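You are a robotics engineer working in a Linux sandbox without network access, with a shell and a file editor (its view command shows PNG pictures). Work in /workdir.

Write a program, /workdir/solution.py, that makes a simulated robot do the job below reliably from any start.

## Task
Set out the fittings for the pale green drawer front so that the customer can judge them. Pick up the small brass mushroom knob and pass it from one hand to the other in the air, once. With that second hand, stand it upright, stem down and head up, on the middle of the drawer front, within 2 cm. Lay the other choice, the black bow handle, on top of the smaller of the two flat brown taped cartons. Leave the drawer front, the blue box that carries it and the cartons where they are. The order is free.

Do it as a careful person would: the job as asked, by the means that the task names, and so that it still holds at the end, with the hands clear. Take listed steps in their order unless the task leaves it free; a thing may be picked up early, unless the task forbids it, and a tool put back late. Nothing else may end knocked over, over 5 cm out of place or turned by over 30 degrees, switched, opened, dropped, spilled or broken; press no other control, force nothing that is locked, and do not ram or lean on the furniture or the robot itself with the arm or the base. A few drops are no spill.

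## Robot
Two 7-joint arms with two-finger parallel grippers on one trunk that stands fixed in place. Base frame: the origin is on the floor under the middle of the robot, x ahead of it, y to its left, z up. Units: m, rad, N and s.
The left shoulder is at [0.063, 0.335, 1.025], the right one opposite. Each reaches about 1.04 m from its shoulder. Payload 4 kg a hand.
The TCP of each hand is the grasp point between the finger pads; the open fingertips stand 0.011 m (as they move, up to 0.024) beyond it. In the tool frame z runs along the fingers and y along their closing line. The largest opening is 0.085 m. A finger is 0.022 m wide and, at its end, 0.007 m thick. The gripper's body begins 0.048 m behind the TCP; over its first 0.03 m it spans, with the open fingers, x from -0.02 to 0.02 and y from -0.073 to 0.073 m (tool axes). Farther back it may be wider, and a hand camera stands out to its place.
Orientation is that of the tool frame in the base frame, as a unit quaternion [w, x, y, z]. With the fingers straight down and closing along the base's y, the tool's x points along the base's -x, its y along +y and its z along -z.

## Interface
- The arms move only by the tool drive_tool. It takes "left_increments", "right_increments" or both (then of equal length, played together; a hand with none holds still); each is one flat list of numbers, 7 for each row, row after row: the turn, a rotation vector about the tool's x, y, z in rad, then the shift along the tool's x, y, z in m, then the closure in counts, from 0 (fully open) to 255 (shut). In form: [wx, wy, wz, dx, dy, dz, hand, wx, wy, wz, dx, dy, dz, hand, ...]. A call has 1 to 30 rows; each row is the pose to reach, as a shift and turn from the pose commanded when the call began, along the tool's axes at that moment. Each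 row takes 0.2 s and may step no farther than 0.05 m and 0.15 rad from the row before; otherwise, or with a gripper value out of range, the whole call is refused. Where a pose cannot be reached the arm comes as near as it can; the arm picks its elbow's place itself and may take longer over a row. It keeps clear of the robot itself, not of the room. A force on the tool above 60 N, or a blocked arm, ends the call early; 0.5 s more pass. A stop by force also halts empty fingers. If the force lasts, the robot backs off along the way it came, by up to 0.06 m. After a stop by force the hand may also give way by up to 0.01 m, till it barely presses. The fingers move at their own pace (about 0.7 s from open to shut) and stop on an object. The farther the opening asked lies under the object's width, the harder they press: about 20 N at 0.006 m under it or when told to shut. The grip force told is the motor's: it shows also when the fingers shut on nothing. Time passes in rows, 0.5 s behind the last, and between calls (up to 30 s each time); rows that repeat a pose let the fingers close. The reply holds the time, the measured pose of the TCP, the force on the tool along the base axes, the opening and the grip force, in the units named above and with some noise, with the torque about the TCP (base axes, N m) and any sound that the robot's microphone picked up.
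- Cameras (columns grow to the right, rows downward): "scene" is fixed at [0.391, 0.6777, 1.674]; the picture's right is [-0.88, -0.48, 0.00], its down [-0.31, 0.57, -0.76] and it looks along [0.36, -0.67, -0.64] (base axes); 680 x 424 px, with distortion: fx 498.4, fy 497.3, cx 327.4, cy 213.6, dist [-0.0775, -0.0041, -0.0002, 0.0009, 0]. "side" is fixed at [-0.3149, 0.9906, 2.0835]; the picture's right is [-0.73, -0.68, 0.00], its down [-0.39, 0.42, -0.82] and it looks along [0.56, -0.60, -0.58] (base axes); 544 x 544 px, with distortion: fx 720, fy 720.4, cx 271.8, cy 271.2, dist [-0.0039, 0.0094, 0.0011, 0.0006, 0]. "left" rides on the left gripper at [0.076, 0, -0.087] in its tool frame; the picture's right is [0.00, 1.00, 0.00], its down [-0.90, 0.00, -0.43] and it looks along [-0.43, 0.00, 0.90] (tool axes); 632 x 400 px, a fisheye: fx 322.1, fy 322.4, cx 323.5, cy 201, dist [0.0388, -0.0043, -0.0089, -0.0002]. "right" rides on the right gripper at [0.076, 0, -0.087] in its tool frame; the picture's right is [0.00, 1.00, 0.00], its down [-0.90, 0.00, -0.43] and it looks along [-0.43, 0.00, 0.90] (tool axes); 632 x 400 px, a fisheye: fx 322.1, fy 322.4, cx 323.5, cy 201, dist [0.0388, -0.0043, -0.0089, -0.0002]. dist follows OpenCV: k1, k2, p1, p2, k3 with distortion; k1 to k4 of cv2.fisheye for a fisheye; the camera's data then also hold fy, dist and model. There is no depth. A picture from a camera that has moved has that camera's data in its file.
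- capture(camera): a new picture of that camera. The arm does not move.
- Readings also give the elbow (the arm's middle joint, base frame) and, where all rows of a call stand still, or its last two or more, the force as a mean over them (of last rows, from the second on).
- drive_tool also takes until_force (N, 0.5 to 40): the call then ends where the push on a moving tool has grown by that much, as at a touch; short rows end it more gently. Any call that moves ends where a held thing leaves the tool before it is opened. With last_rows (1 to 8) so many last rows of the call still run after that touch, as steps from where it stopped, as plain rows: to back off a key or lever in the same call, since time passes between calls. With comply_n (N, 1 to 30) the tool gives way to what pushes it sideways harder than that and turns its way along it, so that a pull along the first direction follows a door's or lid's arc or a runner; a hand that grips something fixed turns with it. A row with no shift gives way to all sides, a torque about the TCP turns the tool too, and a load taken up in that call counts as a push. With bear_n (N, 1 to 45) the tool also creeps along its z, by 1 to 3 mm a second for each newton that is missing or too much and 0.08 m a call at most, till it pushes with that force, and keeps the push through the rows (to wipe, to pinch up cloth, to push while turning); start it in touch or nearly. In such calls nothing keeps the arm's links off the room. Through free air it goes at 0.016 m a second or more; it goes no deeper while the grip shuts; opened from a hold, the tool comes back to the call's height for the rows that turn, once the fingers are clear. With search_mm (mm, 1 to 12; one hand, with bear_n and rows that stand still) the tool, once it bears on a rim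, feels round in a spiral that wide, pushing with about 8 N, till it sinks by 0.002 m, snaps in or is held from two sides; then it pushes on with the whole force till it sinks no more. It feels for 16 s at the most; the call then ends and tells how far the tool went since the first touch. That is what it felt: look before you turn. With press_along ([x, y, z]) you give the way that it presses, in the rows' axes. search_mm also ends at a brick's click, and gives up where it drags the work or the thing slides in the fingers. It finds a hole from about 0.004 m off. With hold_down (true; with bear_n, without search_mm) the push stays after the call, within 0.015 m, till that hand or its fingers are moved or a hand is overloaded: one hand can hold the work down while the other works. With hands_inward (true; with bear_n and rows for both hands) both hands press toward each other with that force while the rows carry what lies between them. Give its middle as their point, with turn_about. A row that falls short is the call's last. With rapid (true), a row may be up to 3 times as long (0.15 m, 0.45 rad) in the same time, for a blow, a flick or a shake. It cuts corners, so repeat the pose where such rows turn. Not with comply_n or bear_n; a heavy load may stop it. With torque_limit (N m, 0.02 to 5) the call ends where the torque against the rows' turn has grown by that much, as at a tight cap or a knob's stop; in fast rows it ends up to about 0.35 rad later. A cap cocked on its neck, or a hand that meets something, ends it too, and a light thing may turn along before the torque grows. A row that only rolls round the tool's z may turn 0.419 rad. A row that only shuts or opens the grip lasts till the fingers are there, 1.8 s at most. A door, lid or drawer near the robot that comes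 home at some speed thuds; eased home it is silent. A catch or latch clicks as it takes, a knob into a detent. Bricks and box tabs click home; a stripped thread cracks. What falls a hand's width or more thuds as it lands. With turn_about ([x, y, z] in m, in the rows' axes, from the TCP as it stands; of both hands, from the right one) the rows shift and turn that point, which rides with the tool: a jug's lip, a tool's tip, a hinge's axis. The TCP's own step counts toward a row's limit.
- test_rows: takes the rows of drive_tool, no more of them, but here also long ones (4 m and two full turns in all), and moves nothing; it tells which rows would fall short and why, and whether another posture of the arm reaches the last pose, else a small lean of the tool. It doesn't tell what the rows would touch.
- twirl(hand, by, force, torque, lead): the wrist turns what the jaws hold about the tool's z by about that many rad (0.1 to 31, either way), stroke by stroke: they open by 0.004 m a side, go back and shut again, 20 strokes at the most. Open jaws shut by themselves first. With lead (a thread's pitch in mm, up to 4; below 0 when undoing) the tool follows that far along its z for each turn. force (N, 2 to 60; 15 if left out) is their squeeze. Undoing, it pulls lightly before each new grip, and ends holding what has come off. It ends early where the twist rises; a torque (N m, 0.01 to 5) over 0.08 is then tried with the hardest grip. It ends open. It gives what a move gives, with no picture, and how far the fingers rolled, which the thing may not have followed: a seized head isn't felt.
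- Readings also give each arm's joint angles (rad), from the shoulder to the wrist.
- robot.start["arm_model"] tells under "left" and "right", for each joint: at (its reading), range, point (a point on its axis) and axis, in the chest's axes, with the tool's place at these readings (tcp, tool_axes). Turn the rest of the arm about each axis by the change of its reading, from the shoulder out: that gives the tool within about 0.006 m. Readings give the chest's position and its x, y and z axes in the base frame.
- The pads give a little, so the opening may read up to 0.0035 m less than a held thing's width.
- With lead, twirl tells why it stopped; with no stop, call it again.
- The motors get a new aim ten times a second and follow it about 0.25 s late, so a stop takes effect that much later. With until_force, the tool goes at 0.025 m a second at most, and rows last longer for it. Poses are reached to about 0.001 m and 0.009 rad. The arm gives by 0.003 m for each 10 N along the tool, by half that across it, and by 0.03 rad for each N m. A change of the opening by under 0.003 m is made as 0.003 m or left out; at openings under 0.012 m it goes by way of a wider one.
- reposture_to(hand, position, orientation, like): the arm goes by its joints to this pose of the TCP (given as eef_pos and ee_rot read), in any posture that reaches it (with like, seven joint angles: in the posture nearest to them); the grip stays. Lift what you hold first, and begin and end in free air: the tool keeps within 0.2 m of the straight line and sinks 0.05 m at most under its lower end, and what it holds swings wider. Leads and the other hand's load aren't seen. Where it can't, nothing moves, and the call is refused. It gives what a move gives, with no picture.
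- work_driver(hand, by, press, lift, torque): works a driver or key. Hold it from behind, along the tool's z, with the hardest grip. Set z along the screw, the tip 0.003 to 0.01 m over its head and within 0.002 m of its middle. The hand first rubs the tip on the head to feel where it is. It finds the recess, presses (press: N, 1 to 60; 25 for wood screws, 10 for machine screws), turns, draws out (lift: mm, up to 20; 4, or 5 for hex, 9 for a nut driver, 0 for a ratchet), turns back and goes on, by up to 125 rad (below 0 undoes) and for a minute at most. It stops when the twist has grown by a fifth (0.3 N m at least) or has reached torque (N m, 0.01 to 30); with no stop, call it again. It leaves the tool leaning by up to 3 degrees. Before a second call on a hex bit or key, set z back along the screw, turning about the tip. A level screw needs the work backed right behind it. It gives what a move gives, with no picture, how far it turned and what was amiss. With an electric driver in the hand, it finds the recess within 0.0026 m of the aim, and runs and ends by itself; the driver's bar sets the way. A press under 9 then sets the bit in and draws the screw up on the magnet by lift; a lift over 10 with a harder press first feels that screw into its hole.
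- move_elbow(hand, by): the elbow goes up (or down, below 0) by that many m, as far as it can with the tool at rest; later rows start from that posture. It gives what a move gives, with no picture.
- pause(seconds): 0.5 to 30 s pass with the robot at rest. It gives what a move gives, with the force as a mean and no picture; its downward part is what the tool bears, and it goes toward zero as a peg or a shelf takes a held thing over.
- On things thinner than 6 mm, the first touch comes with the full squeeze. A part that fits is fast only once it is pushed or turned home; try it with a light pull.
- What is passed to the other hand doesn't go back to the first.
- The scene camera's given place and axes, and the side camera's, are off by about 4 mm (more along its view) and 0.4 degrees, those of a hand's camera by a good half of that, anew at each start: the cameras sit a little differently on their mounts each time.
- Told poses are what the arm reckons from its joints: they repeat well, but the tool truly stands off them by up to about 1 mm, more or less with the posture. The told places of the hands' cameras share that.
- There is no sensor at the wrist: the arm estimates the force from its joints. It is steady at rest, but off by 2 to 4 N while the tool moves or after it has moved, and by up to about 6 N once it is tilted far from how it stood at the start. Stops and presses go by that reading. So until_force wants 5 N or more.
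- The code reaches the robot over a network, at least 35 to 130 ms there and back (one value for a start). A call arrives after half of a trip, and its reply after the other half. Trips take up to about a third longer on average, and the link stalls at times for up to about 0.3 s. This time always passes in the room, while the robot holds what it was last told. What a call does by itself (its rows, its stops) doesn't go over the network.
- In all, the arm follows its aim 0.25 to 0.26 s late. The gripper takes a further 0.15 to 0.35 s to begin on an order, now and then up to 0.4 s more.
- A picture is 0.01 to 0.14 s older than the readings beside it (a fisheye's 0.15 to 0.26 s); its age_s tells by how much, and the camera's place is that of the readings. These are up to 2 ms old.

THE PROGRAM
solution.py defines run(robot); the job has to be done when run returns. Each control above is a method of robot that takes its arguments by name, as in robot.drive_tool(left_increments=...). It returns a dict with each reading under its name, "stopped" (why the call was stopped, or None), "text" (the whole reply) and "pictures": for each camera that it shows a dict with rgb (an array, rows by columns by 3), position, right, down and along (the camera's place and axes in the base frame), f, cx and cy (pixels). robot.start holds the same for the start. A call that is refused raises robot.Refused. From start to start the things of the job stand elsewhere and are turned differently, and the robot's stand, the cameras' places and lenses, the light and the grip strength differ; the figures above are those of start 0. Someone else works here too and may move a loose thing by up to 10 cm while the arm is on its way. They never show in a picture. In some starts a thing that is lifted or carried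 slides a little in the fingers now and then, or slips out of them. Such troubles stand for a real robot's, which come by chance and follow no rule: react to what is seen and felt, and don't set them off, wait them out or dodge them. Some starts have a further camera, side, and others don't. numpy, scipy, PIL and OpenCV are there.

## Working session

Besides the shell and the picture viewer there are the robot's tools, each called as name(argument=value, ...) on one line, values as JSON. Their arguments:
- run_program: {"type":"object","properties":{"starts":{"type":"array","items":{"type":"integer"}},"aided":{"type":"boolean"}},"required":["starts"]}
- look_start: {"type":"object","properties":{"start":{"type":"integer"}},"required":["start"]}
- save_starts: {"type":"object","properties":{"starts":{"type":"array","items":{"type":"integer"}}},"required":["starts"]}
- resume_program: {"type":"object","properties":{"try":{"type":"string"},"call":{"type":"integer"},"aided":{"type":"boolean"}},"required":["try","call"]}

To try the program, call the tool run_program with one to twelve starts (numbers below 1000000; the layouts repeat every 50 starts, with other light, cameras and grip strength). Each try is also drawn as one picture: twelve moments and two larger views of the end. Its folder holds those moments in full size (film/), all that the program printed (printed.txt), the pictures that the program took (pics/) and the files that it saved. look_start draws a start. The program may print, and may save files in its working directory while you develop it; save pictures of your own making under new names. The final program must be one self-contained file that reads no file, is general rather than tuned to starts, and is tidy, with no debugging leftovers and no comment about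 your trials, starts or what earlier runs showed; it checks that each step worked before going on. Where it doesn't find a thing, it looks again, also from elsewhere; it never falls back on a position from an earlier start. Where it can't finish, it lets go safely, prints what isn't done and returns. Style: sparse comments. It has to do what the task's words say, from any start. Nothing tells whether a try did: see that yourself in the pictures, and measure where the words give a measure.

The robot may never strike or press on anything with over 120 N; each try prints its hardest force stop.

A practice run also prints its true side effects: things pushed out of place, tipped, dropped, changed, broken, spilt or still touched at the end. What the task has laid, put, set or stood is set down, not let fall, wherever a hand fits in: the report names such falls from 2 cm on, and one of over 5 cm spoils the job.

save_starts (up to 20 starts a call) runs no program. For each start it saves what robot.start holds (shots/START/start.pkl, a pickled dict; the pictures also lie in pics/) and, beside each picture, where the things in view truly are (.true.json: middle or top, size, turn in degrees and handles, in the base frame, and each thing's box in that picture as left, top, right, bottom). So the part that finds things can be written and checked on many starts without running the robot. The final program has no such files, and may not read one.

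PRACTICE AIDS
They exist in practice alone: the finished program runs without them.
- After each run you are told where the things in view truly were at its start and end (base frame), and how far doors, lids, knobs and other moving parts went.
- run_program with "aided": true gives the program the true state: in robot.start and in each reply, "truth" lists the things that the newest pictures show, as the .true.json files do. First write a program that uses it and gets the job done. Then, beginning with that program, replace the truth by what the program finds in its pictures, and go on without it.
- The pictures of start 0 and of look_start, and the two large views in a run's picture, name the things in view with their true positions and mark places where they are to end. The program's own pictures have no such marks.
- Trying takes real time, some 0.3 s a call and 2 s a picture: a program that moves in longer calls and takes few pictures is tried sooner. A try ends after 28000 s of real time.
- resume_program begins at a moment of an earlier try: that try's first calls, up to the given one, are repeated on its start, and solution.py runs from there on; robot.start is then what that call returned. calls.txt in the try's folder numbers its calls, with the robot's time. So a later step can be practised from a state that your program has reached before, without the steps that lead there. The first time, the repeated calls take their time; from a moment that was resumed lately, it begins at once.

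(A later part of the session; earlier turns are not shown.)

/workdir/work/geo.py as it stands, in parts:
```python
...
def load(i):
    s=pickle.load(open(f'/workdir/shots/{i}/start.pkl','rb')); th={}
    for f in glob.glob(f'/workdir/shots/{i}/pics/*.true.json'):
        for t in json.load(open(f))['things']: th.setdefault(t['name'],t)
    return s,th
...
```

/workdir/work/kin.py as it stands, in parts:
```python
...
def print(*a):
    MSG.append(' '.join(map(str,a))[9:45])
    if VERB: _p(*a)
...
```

View /workdir/runs/028_start274/film.png

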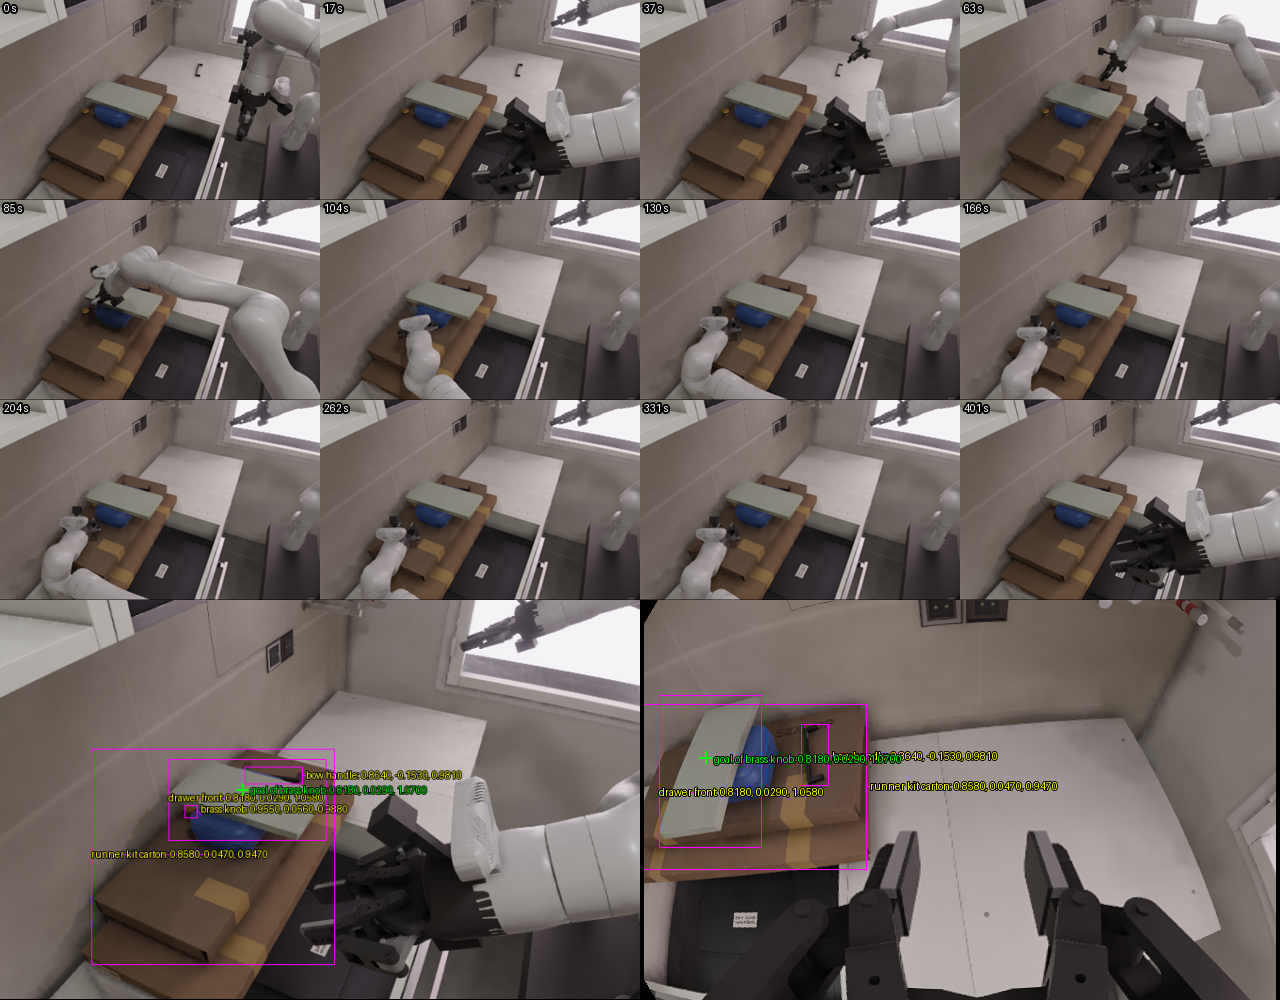

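```bash
cd /workdir/runs/028_start274; ls; ls pics | head -100; cut -c1-200 calls.txt | head -75
```

```text
calls.txt
film
film.png
pics
printed.txt
solution.py
000_left.json
000_left.png
000_right.json
000_right.png
000_scene.json
000_scene.png
000_side.json
000_side.png
005_left.json
005_left.png
006_right.json
006_right.png
007_scene.json
007_scene.png
008_side.json
008_side.png
012_left.json
012_left.png
013_left.json
013_left.png
018_right.json
018_right.png
022_right.json
022_right.png
024_right.json
024_right.png
027_right.json
027_right.png
039_right.json
039_right.png
045_left.json
045_left.png
049_left.json
049_left.png
051_left.json
051_left.png
055_left.json
055_left.png
056_left.json
056_left.png
057_right.json
057_right.png
058_scene.json
058_scene.png
059_side.json
059_side.png
061_left.json
061_left.png
064_left.json
064_left.png
066_left.json
066_left.png
069_left.json
069_left.png
072_left.json
072_left.png
075_left.json
075_left.png
078_left.json
078_left.png
081_left.json
081_left.png
084_left.json
084_left.png
087_left.json
087_left.png
090_left.json
090_left.png
093_left.json
093_left.png
095_left.json
095_left.png
098_left.json
098_left.png
100_left.json
100_left.png
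103_left.json
103_left.png
105_left.json
105_left.png
108_left.json
108_left.png
110_left.json
110_left.png
113_left.json
113_left.png
115_left.json
115_left.png
118_left.json
118_left.png
120_left.json
120_left.png
123_left.json
123_left.png
125_left.json
125_left.png
131_right.json
131_right.png
1 8.2 s reposture_to
2 16.3 s reposture_to
3 16.4 s capture
4 16.9 s capture
5 17.3 s capture
6 17.7 s capture
7 20.2 s drive_tool
8 22.9 s drive_tool
9 23.1 s capture
10 24.0 s capture
11 28.3 s drive_tool
12 30.3 s drive_tool
13 32.8 s drive_tool
14 32.9 s capture
15 36.9 s drive_tool
16 39.6 s drive_tool
17 39.7 s capture
18 41.6 s drive_tool
19 41.7 s capture
20 44.2 s drive_tool
21 44.3 s capture
22 46.0 s drive_tool
23 47.0 s drive_tool
24 48.7 s drive_tool
25 55.8 s drive_tool
26 58.2 s drive_tool
27 59.8 s drive_tool
28 62.6 s drive_tool
29 63.9 s drive_tool
30 66.2 s drive_tool
31 66.4 s capture
32 71.2 s drive_tool
33 73.2 s drive_tool
34 76.5 s drive_tool
35 76.7 s capture
36 84.7 s drive_tool
37 87.0 s drive_tool
38 87.1 s capture
39 88.9 s drive_tool
40 89.0 s capture
41 91.5 s drive_tool
42 94.1 s drive_tool
43 94.2 s capture
44 94.9 s capture
45 95.6 s capture
46 96.4 s capture
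47 97.1 s capture
48 100.8 s drive_tool
49 100.8 s capture
50 104.3 s drive_tool
51 104.4 s capture
52 107.2 s drive_tool
53 107.3 s capture
54 119.0 s drive_tool
55 119.1 s capture
56 130.4 s drive_tool
57 130.5 s capture
58 142.2 s drive_tool
59 142.3 s capture
60 153.6 s drive_tool
61 153.7 s capture
62 166.4 s drive_tool
63 166.5 s capture
64 178.9 s drive_tool
65 179.1 s capture
66 191.7 s drive_tool
67 191.8 s capture
68 203.9 s drive_tool
69 204.1 s capture
70 215.0 s drive_tool
71 215.2 s capture
72 226.2 s drive_tool
73 226.3 s capture
74 238.5 s drive_tool
75 238.7 s capture
```

```bash
cd /workdir/runs/028_start274; python3 - <<'E'
from PIL import Image, ImageDraw
fs=['045_left','049_left','051_left','055_left','056_left','064_left']
W,H=632,400
im=Image.new('RGB',(W*2,H*3))
for i,f in enumerate(fs):
    a=Image.open(f'pics/{f}.png').convert('RGB'); ImageDraw.Draw(a).text((5,5),f,fill=(255,255,0)); im.paste(a,((i%2)*W,(i//2)*H))
im.save('/tmp/m.png')
E
for f in 045_left 049_left 051_left 055_left 056_left; do python3 -c "
import json;d=json.load(open('pics/$f.json'));print('$f',d['position'],d['along'])"; done
```

```text
045_left [0.8361, 0.1471, 1.2415] [0.2772, -0.0678, -0.9584]
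049_left [0.9139, 0.2006, 1.1555] [0.2796, -0.4575, -0.8442]
051_left [0.9372, 0.1806, 1.1341] [0.2785, -0.4596, -0.8433]
055_left [0.8249, 0.1095, 1.2479] [0.281, 0.0047, -0.9597]
056_left [0.8249, 0.1095, 1.2476] [0.2805, 0.0048, -0.9598]
```

View /tmp/m.png

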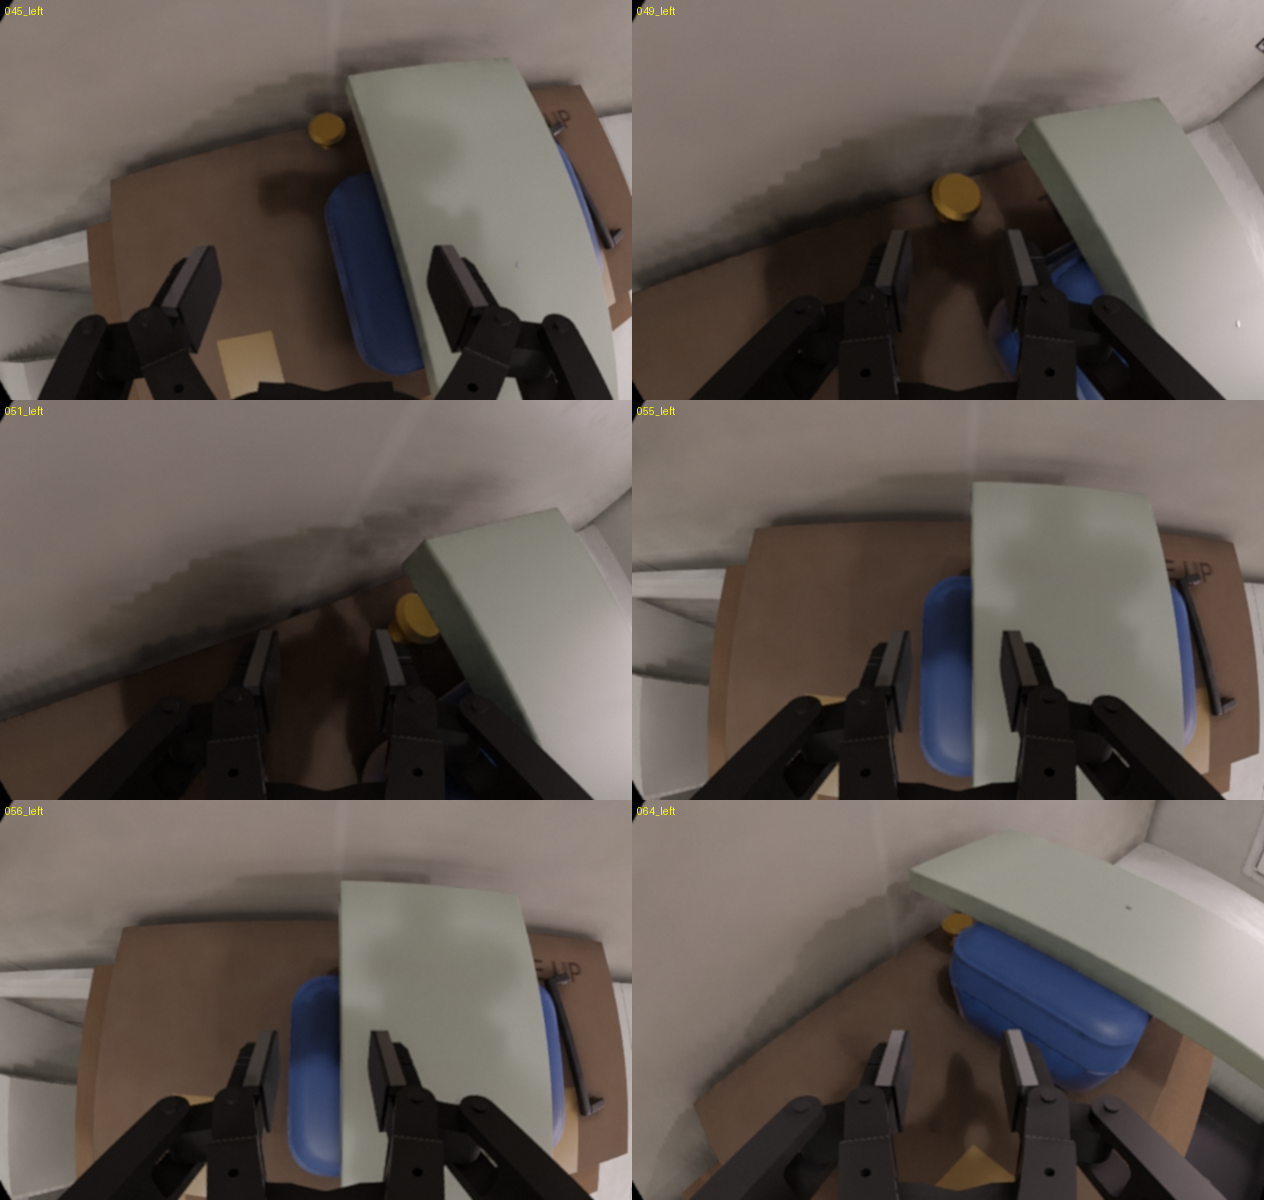

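```bash
cd /workdir/work; cat ends.py; python3 ends.py 028
```

```text
"""ends.py RUN: last close view of the front's middle, and the giver's view just before the pass"""
import sys, os; from geo import *
tiles=[]
for d in sorted(glob.glob('/workdir/runs/%s*'%sys.argv[1]), key=lambda d:int(d.split('start')[1])):
    n=int(d.split('start')[1]); s,th=load(n%50); D=np.array(th['drawer front']['centre'][:2]+[1.08])
    pics=[]
    for f in sorted(glob.glob(d+'/pics/*_left.json')+glob.glob(d+'/pics/*_right.json'), key=lambda f:int(os.path.basename(f).split('_')[0])):
        p=json.load(open(f)); p.update({k:np.array(p[k]) for k in ('position','right','down','along')}); p['png']=f[:-4]+'png'
        z=.9*p['along']-.43*p['down']; x=-.43*p['along']-.9*p['down']; p['tcp']=p['position']-.076*x+.087*z; p['z']=z; p['hand']=f[-9:-5]; pics.append(p)
    def crop(p,at,size,px,text):
        im=cv2.imread(p['png']); c=project(p,at); h=size*p['f']/np.linalg.norm(at-p['position']); sc=px/(2*h)
        im=cv2.warpAffine(im,np.array([[sc,0,px/2-sc*c[0]],[0,sc,px/2-sc*c[1]]]),(px,px),flags=cv2.INTER_CUBIC)
        cv2.putText(im,text,(2,12),0,.42,(0,255,255),1); return im
    close=[p for p in pics if np.linalg.norm(p['position']-D)<.42 and unit_dot>0.97] if 0 else [p for p in pics if np.linalg.norm(p['position']-D)<.45 and (D-p['position'])@p['along']/np.linalg.norm(D-p['position'])>.95]
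    passes=[p for p in pics if 1.105<p['tcp'][2]<1.21 and np.linalg.norm((p['tcp']-D)[:2])<.125 and p['z'][2]<-.3 and (D-p['position'])@p['along']/np.linalg.norm(D-p['position'])<2 and np.linalg.norm(p['tcp'][:2]-D[:2])>.012]
    passes=[p for p,q in zip(pics,pics[1:]) if any(p is r for r in passes) and q['hand']!=p['hand'] and np.linalg.norm(q['tcp']-p['tcp'])<.035]
    a=crop(close[-1],D,.05,150,'%d end'%n) if close else np.zeros((150,150,3),np.uint8)
    b=crop(passes[-1],passes[-1]['tcp'],.075,150,'pass x%d %s'%(len(passes),passes[-1]['hand'])) if passes else np.zeros((150,150,3),np.uint8)
    tiles.append(np.hstack([b,a]))
while len(tiles)%4: tiles.append(tiles[0]*0)
cv2.imwrite('/tmp/ends.png',np.vstack([np.hstack(tiles[i:i+4]) for i in range(0,len(tiles),4)]))
```

View /tmp/ends.png

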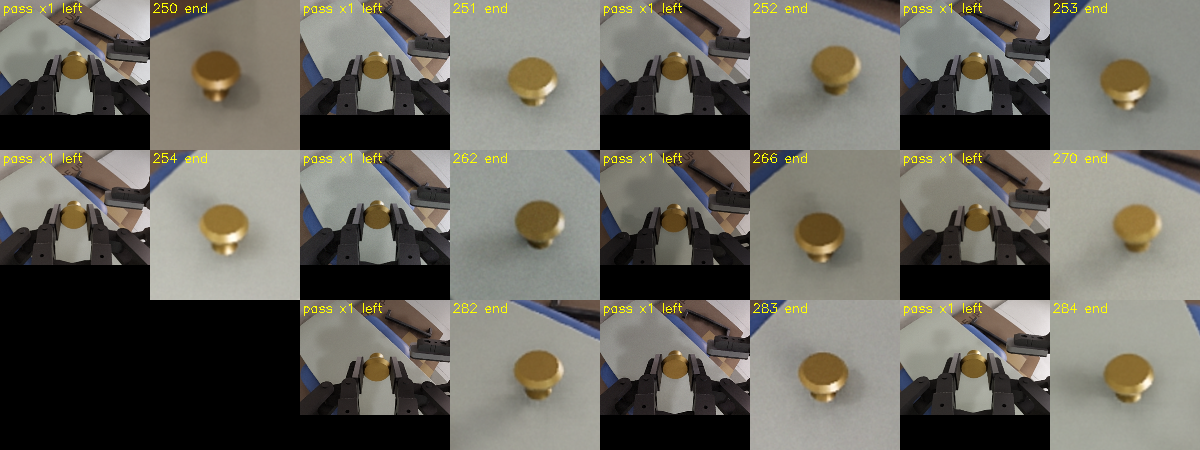

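run_program(starts=[285,286,287,288,289,290,291,292,293,294,295,296])

```text
start 285: the program ran to its end; ended at 191 s after 99 calls; force stops 0; side effects: none; picture: runs/029_start285/film.png
truly, at the start (base frame, m): brass knob middle [0.769, 0.321, 0.988], turned 92.0 degrees; drawer front middle [0.82, 0.13, 1.058], turned 0.0 degrees; bow handle middle [0.485, -0.429, 0.876], turned 137.0 degrees; runner kit carton middle [0.858, 0.147, 0.947], turned -90.0 degrees
truly, at the end (base frame, m): brass knob middle [0.81, 0.126, 1.08], turned 53.0 degrees; drawer front middle [0.82, 0.13, 1.058], turned 0.0 degrees; bow handle middle [0.848, -0.055, 0.981], turned -160.0 degrees; runner kit carton middle [0.858, 0.147, 0.947], turned -89.0 degrees
truly, parts that move: lunch box lid turns from 0 (shut) to 105 (open) degrees: -0 at the start, -0 to -0 on the way, -0 at the end; oven mode dial turns from 0 (shut) to 120 (open) degrees: 0 at the start, 0 to 0 on the way, 0 at the end; oven temperature dial turns from 0 (shut) to 270 (open) degrees: 0 at the start, 0 to 0 on the way, 0 at the end
Done.

start 286: the program ran to its end; ended at 203 s after 101 calls; force stops 0; side effects: none; picture: runs/029_start286/film.png
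truly, at the start (base frame, m): brass knob middle [0.926, 0.362, 0.988], turned -120.0 degrees; drawer front middle [0.82, 0.13, 1.058], turned 0.0 degrees; bow handle middle [0.694, -0.434, 0.876], turned 160.0 degrees; runner kit carton middle [0.858, 0.147, 0.947], turned -90.0 degrees
truly, at the end (base frame, m): brass knob middle [0.814, 0.128, 1.08], turned -155.0 degrees; drawer front middle [0.82, 0.13, 1.058], turned 0.0 degrees; bow handle middle [0.861, -0.051, 0.981], turned -170.0 degrees; runner kit carton middle [0.858, 0.147, 0.947], turned -90.0 degrees
truly, parts that move: lunch box lid turns from 0 (shut) to 105 (open) degrees: -0 at the start, -0 to -0 on the way, -0 at the end; oven mode dial turns from 0 (shut) to 120 (open) degrees: 0 at the start, 0 to 0 on the way, 0 at the end
Setback: the handle is not where it was
Done.

start 287: the program ran to its end; ended at 229 s after 128 calls; force stops 0; side effects: none; picture: runs/029_start287/film.png
truly, at the start (base frame, m): brass knob middle [0.92, 0.343, 0.988], turned -17.0 degrees; drawer front middle [0.82, 0.18, 1.058], turned 0.0 degrees; bow handle middle [0.785, -0.344, 0.876], turned 3.0 degrees; runner kit carton middle [0.858, 0.197, 0.947], turned -90.0 degrees
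truly, at the end (base frame, m): brass knob middle [0.812, 0.175, 1.08], turned -41.0 degrees; drawer front middle [0.82, 0.18, 1.058], turned 0.0 degrees; bow handle middle [0.855, -0.009, 0.981], turned 11.0 degrees; runner kit carton middle [0.858, 0.197, 0.947], turned -89.0 degrees
truly, parts that move: lunch box lid turns from 0 (shut) to 105 (open) degrees: -0 at the start, -0 to -0 on the way, -0 at the end; oven mode dial turns from 0 (shut) to 120 (open) degrees: 0 at the start, 0 to 0 on the way, 0 at the end
Setback: right hand: stopped in row 12 (right hand): the held thing left the tool; the commanded pose is now the measured one
Setback: right hand: stopped in row 5 (right hand): the held thing left the tool; the commanded pose is now the measured one
Setback: it found no way there; nothing moved
Done.

start 288: the program ran to its end; ended at 205 s after 107 calls; force stops 0; side effects: none; picture: runs/029_start288/film.png
truly, at the start (base frame, m): brass knob middle [0.834, 0.235, 0.988], turned -161.0 degrees; drawer front middle [0.87, 0.08, 1.058], turned 0.0 degrees; bow handle middle [0.544, -0.591, 0.876], turned 7.0 degrees; runner kit carton middle [0.908, 0.097, 0.947], turned -90.0 degrees
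truly, at the end (base frame, m): brass knob middle [0.862, 0.076, 1.08], turned 171.0 degrees; drawer front middle [0.87, 0.079, 1.058], turned 0.0 degrees; bow handle middle [0.909, -0.112, 0.981], turned 14.0 degrees; runner kit carton middle [0.908, 0.097, 0.947], turned -90.0 degrees
truly, parts that move: lunch box lid turns from 0 (shut) to 105 (open) degrees: -0 at the start, -0 to -0 on the way, -0 at the end; oven mode dial turns from 0 (shut) to 120 (open) degrees: 0 at the start, 0 to 0 on the way, 0 at the end; oven temperature dial turns from 0 (shut) to 270 (open) degrees: 0 at the start, 0 to 0 on the way, 0 at the end; hood filter flap turns from 0 (shut) to 70 (open) degrees: 0 at the start, 0 to 0 on the way, 0 at the end
Setback: the knob is not where it was
Done.

start 289: the program ran to its end; ended at 224 s after 117 calls; force stops 0; side effects: none; picture: runs/029_start289/film.png
truly, at the start (base frame, m): brass knob middle [0.966, 0.365, 0.988], turned -7.0 degrees; drawer front middle [0.82, 0.23, 1.058], turned 0.0 degrees; bow handle middle [0.574, -0.356, 0.876], turned 84.0 degrees; runner kit carton middle [0.858, 0.247, 0.947], turned -90.0 degrees
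truly, at the end (base frame, m): brass knob middle [0.811, 0.227, 1.08], turned -36.0 degrees; drawer front middle [0.82, 0.23, 1.058], turned 0.0 degrees; bow handle middle [0.856, 0.041, 0.981], turned 15.0 degrees; runner kit carton middle [0.858, 0.247, 0.947], turned -89.0 degrees
truly, parts that move: lunch box lid turns from 0 (shut) to 105 (open) degrees: -0 at the start, -0 to -0 on the way, -0 at the end; oven mode dial turns from 0 (shut) to 120 (open) degrees: 0 at the start, 0 to 0 on the way, 0 at the end
Setback: the handle is not where it was
Done.

start 290: the program ran to its end; ended at 272 s after 131 calls; force stops 0; side effects: none; picture: runs/029_start290/film.png
truly, at the start (base frame, m): brass knob middle [0.961, 0.278, 0.988], turned -89.0 degrees; drawer front middle [0.82, 0.13, 1.058], turned 0.0 degrees; bow handle middle [0.538, -0.665, 0.876], turned -124.0 degrees; runner kit carton middle [0.858, 0.147, 0.947], turned -90.0 degrees
truly, at the end (base frame, m): brass knob middle [0.815, 0.125, 1.08], turned -131.0 degrees; drawer front middle [0.82, 0.13, 1.058], turned 0.0 degrees; bow handle middle [0.861, -0.059, 0.981], turned 8.0 degrees; runner kit carton middle [0.858, 0.147, 0.947], turned -90.0 degrees
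truly, parts that move: lunch box lid turns from 0 (shut) to 105 (open) degrees: -0 at the start, -0 to -0 on the way, -0 at the end; oven mode dial turns from 0 (shut) to 120 (open) degrees: 0 at the start, 0 to 0 on the way, 0 at the end
Setback: right hand: stopped in row 3 (right hand): the held thing left the tool; the commanded pose is now the measured one
Setback: right hand: stopped in row 5 (right hand): the held thing left the tool; the commanded pose is now the measured one
Done.

start 291: the program ran to its end; ended at 190 s after 93 calls; force stops 0; side effects: none; picture: runs/029_start291/film.png
truly, at the start (base frame, m): brass knob middle [0.762, 0.277, 0.988], turned 173.0 degrees; drawer front middle [0.82, 0.08, 1.058], turned 0.0 degrees; bow handle middle [0.782, -0.515, 0.876], turned 154.0 degrees; runner kit carton middle [0.858, 0.097, 0.947], turned -90.0 degrees
truly, at the end (base frame, m): brass knob middle [0.813, 0.075, 1.08], turned 142.0 degrees; drawer front middle [0.82, 0.08, 1.058], turned 0.0 degrees; bow handle middle [0.866, -0.104, 0.981], turned -163.0 degrees; runner kit carton middle [0.858, 0.097, 0.947], turned -89.0 degrees
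truly, parts that move: lunch box lid turns from 0 (shut) to 105 (open) degrees: -0 at the start, -0 to -0 on the way, -0 at the end; oven mode dial turns from 0 (shut) to 120 (open) degrees: 0 at the start, 0 to 0 on the way, 0 at the end
Done.

start 292: the program ran to its end; ended at 376 s after 191 calls; force stops 0; side effects: none; picture: runs/029_start292/film.png
truly, at the start (base frame, m): brass knob middle [0.746, 0.323, 0.988], turned 13.0 degrees; drawer front middle [0.82, 0.18, 1.058], turned 0.0 degrees; bow handle middle [0.463, -0.339, 0.876], turned 46.0 degrees; runner kit carton middle [0.858, 0.197, 0.947], turned -90.0 degrees
truly, at the end (base frame, m): brass knob middle [0.826, 0.175, 1.08], turned 169.0 degrees; drawer front middle [0.822, 0.177, 1.058], turned 0.0 degrees; bow handle middle [0.838, -0.011, 0.981], turned 22.0 degrees; runner kit carton middle [0.858, 0.197, 0.947], turned -90.0 degrees
truly, parts that move: lunch box lid turns from 0 (shut) to 105 (open) degrees: -0 at the start, -0 to -0 on the way, -0 at the end; oven mode dial turns from 0 (shut) to 120 (open) degrees: 0 at the start, 0 to 0 on the way, 0 at the end; hood filter flap turns from 0 (shut) to 70 (open) degrees: 0 at the start, 0 to 0 on the way, 0 at the end; oven temperature dial turns from 0 (shut) to 270 (open) degrees: 0 at the start, 0 to 0 on the way, 0 at the end
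Setback: left hand: stopped in row 5 (left hand): the held thing left the tool; the commanded pose is now the measured one
Setback: left hand: stopped in row 5 (left hand): the held thing left the tool; the commanded pose is now the measured one
Setback: left hand: stopped in row 17 (left hand): the held thing left the tool; the commanded pose is now the measured one
Done.

start 293: the program ran to its end; ended at 197 s after 94 calls; force stops 0; side effects: none; picture: runs/029_start293/film.png
truly, at the start (base frame, m): brass knob middle [0.896, 0.412, 0.988], turned 68.0 degrees; drawer front middle [0.82, 0.13, 1.058], turned 0.0 degrees; bow handle middle [0.684, -0.427, 0.876], turned 58.0 degrees; runner kit carton middle [0.858, 0.147, 0.947], turned -90.0 degrees
truly, at the end (base frame, m): brass knob middle [0.812, 0.125, 1.08], turned 27.0 degrees; drawer front middle [0.82, 0.13, 1.058], turned 0.0 degrees; bow handle middle [0.856, -0.061, 0.981], turned 8.0 degrees; runner kit carton middle [0.858, 0.147, 0.947], turned -90.0 degrees
truly, parts that move: lunch box lid turns from 0 (shut) to 105 (open) degrees: -0 at the start, -0 to -0 on the way, -0 at the end; oven mode dial turns from 0 (shut) to 120 (open) degrees: 0 at the start, 0 to 0 on the way, 0 at the end
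Done.

start 294: the program ran to its end; ended at 275 s after 135 calls; force stops 0; side effects: none; picture: runs/029_start294/film.png
truly, at the start (base frame, m): brass knob middle [0.959, 0.415, 0.988], turned -119.0 degrees; drawer front middle [0.82, 0.13, 1.058], turned 0.0 degrees; bow handle middle [0.592, -0.385, 0.876], turned -75.0 degrees; runner kit carton middle [0.858, 0.147, 0.947], turned -90.0 degrees
truly, at the end (base frame, m): brass knob middle [0.813, 0.123, 1.08], turned 112.0 degrees; drawer front middle [0.82, 0.13, 1.058], turned 0.0 degrees; bow handle middle [0.862, -0.064, 0.981], turned 8.0 degrees; runner kit carton middle [0.858, 0.147, 0.947], turned -89.0 degrees
truly, parts that move: lunch box lid turns from 0 (shut) to 105 (open) degrees: -0 at the start, -0 to -0 on the way, -0 at the end; oven mode dial turns from 0 (shut) to 120 (open) degrees: 0 at the start, 0 to 0 on the way, 0 at the end
Setback: right hand: stopped in row 9 (right hand): the held thing left the tool; the commanded pose is now the measured one
Done.

start 295: the program ran to its end; ended at 213 s after 102 calls; force stops 0; side effects: none; picture: runs/029_start295/film.png
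truly, at the start (base frame, m): brass knob middle [0.881, 0.284, 0.988], turned 157.0 degrees; drawer front middle [0.82, 0.13, 1.058], turned 0.0 degrees; bow handle middle [0.515, -0.464, 0.876], turned 162.0 degrees; runner kit carton middle [0.858, 0.147, 0.947], turned -90.0 degrees
truly, at the end (base frame, m): brass knob middle [0.813, 0.126, 1.08], turned 149.0 degrees; drawer front middle [0.82, 0.13, 1.058], turned 0.0 degrees; bow handle middle [0.846, -0.066, 0.981], turned -170.0 degrees; runner kit carton middle [0.858, 0.147, 0.947], turned -90.0 degrees
truly, parts that move: lunch box lid turns from 0 (shut) to 105 (open) degrees: -0 at the start, -0 to -0 on the way, -0 at the end; oven mode dial turns from 0 (shut) to 120 (open) degrees: 0 at the start, 0 to 0 on the way, 0 at the end
Done.

start 296: the program ran to its end; ended at 314 s after 158 calls; force stops 0; side effects: none; picture: runs/029_start296/film.png
truly, at the start (base frame, m): brass knob middle [0.934, 0.372, 0.988], turned 24.0 degrees; drawer front middle [0.87, 0.13, 1.058], turned 0.0 degrees; bow handle middle [0.646, -0.412, 0.876], turned 4.0 degrees; runner kit carton middle [0.908, 0.147, 0.947], turned -90.0 degrees
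truly, at the end (base frame, m): brass knob middle [0.862, 0.127, 1.08], turned 111.0 degrees; drawer front middle [0.87, 0.13, 1.058], turned 0.0 degrees; bow handle middle [0.901, -0.055, 0.981], turned 18.0 degrees; runner kit carton middle [0.908, 0.147, 0.947], turned -90.0 degrees
truly, parts that move: lunch box lid turns from 0 (shut) to 105 (open) degrees: -0 at the start, -0 to -0 on the way, -0 at the end; oven mode dial turns from 0 (shut) to 120 (open) degrees: 0 at the start, 0 to 0 on the way, 0 at the end; hood filter flap turns from 0 (shut) to 70 (open) degrees: 0 at the start, 0 to 0 on the way, 0 at the end; oven temperature dial turns from 0 (shut) to 270 (open) degrees: 0 at the start, 0 to 0 on the way, 0 at the end
Setback: the knob is not where it was
Setback: left hand: stopped in row 4 (left hand): the held thing left the tool; the commanded pose is now the measured one
Done.
```

```bash
cd /workdir/work; python3 ends.py 029; cmp ../solution.py solution_v028.py && cmp ../solution.py ../runs/029_start296/solution.py && echo same
```

```text
same
```

View /tmp/ends.png

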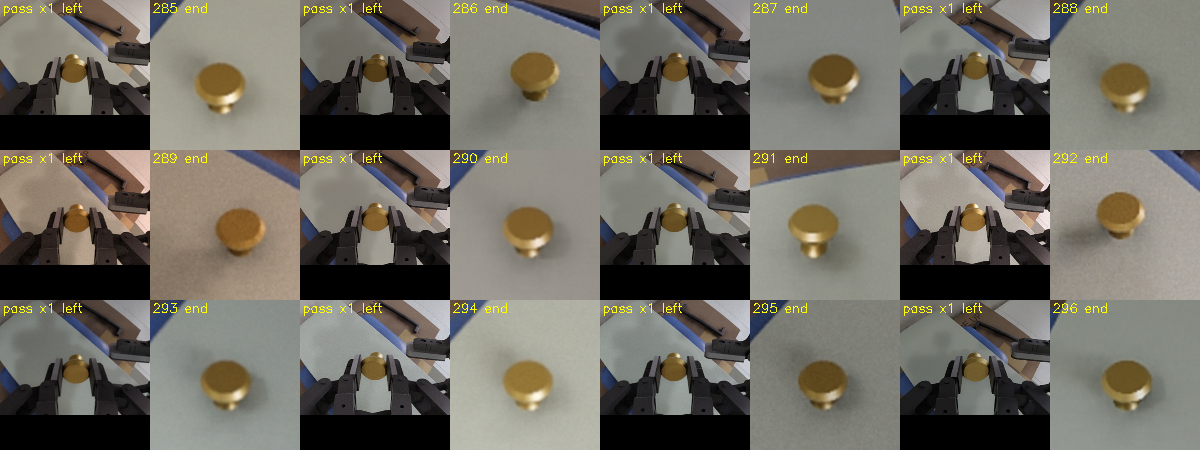

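View /workdir/runs/029_start292/film.png

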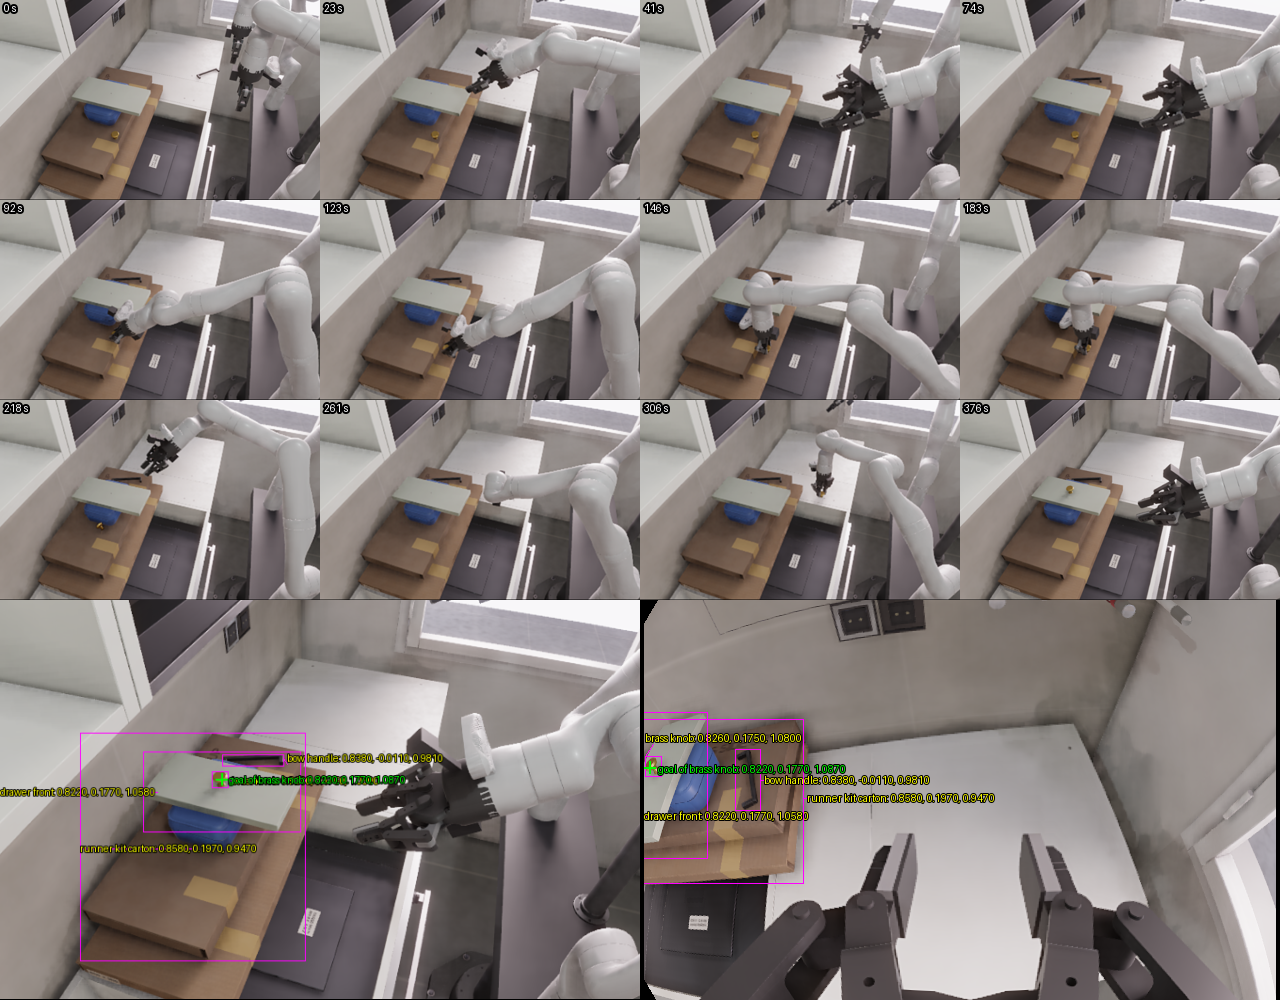

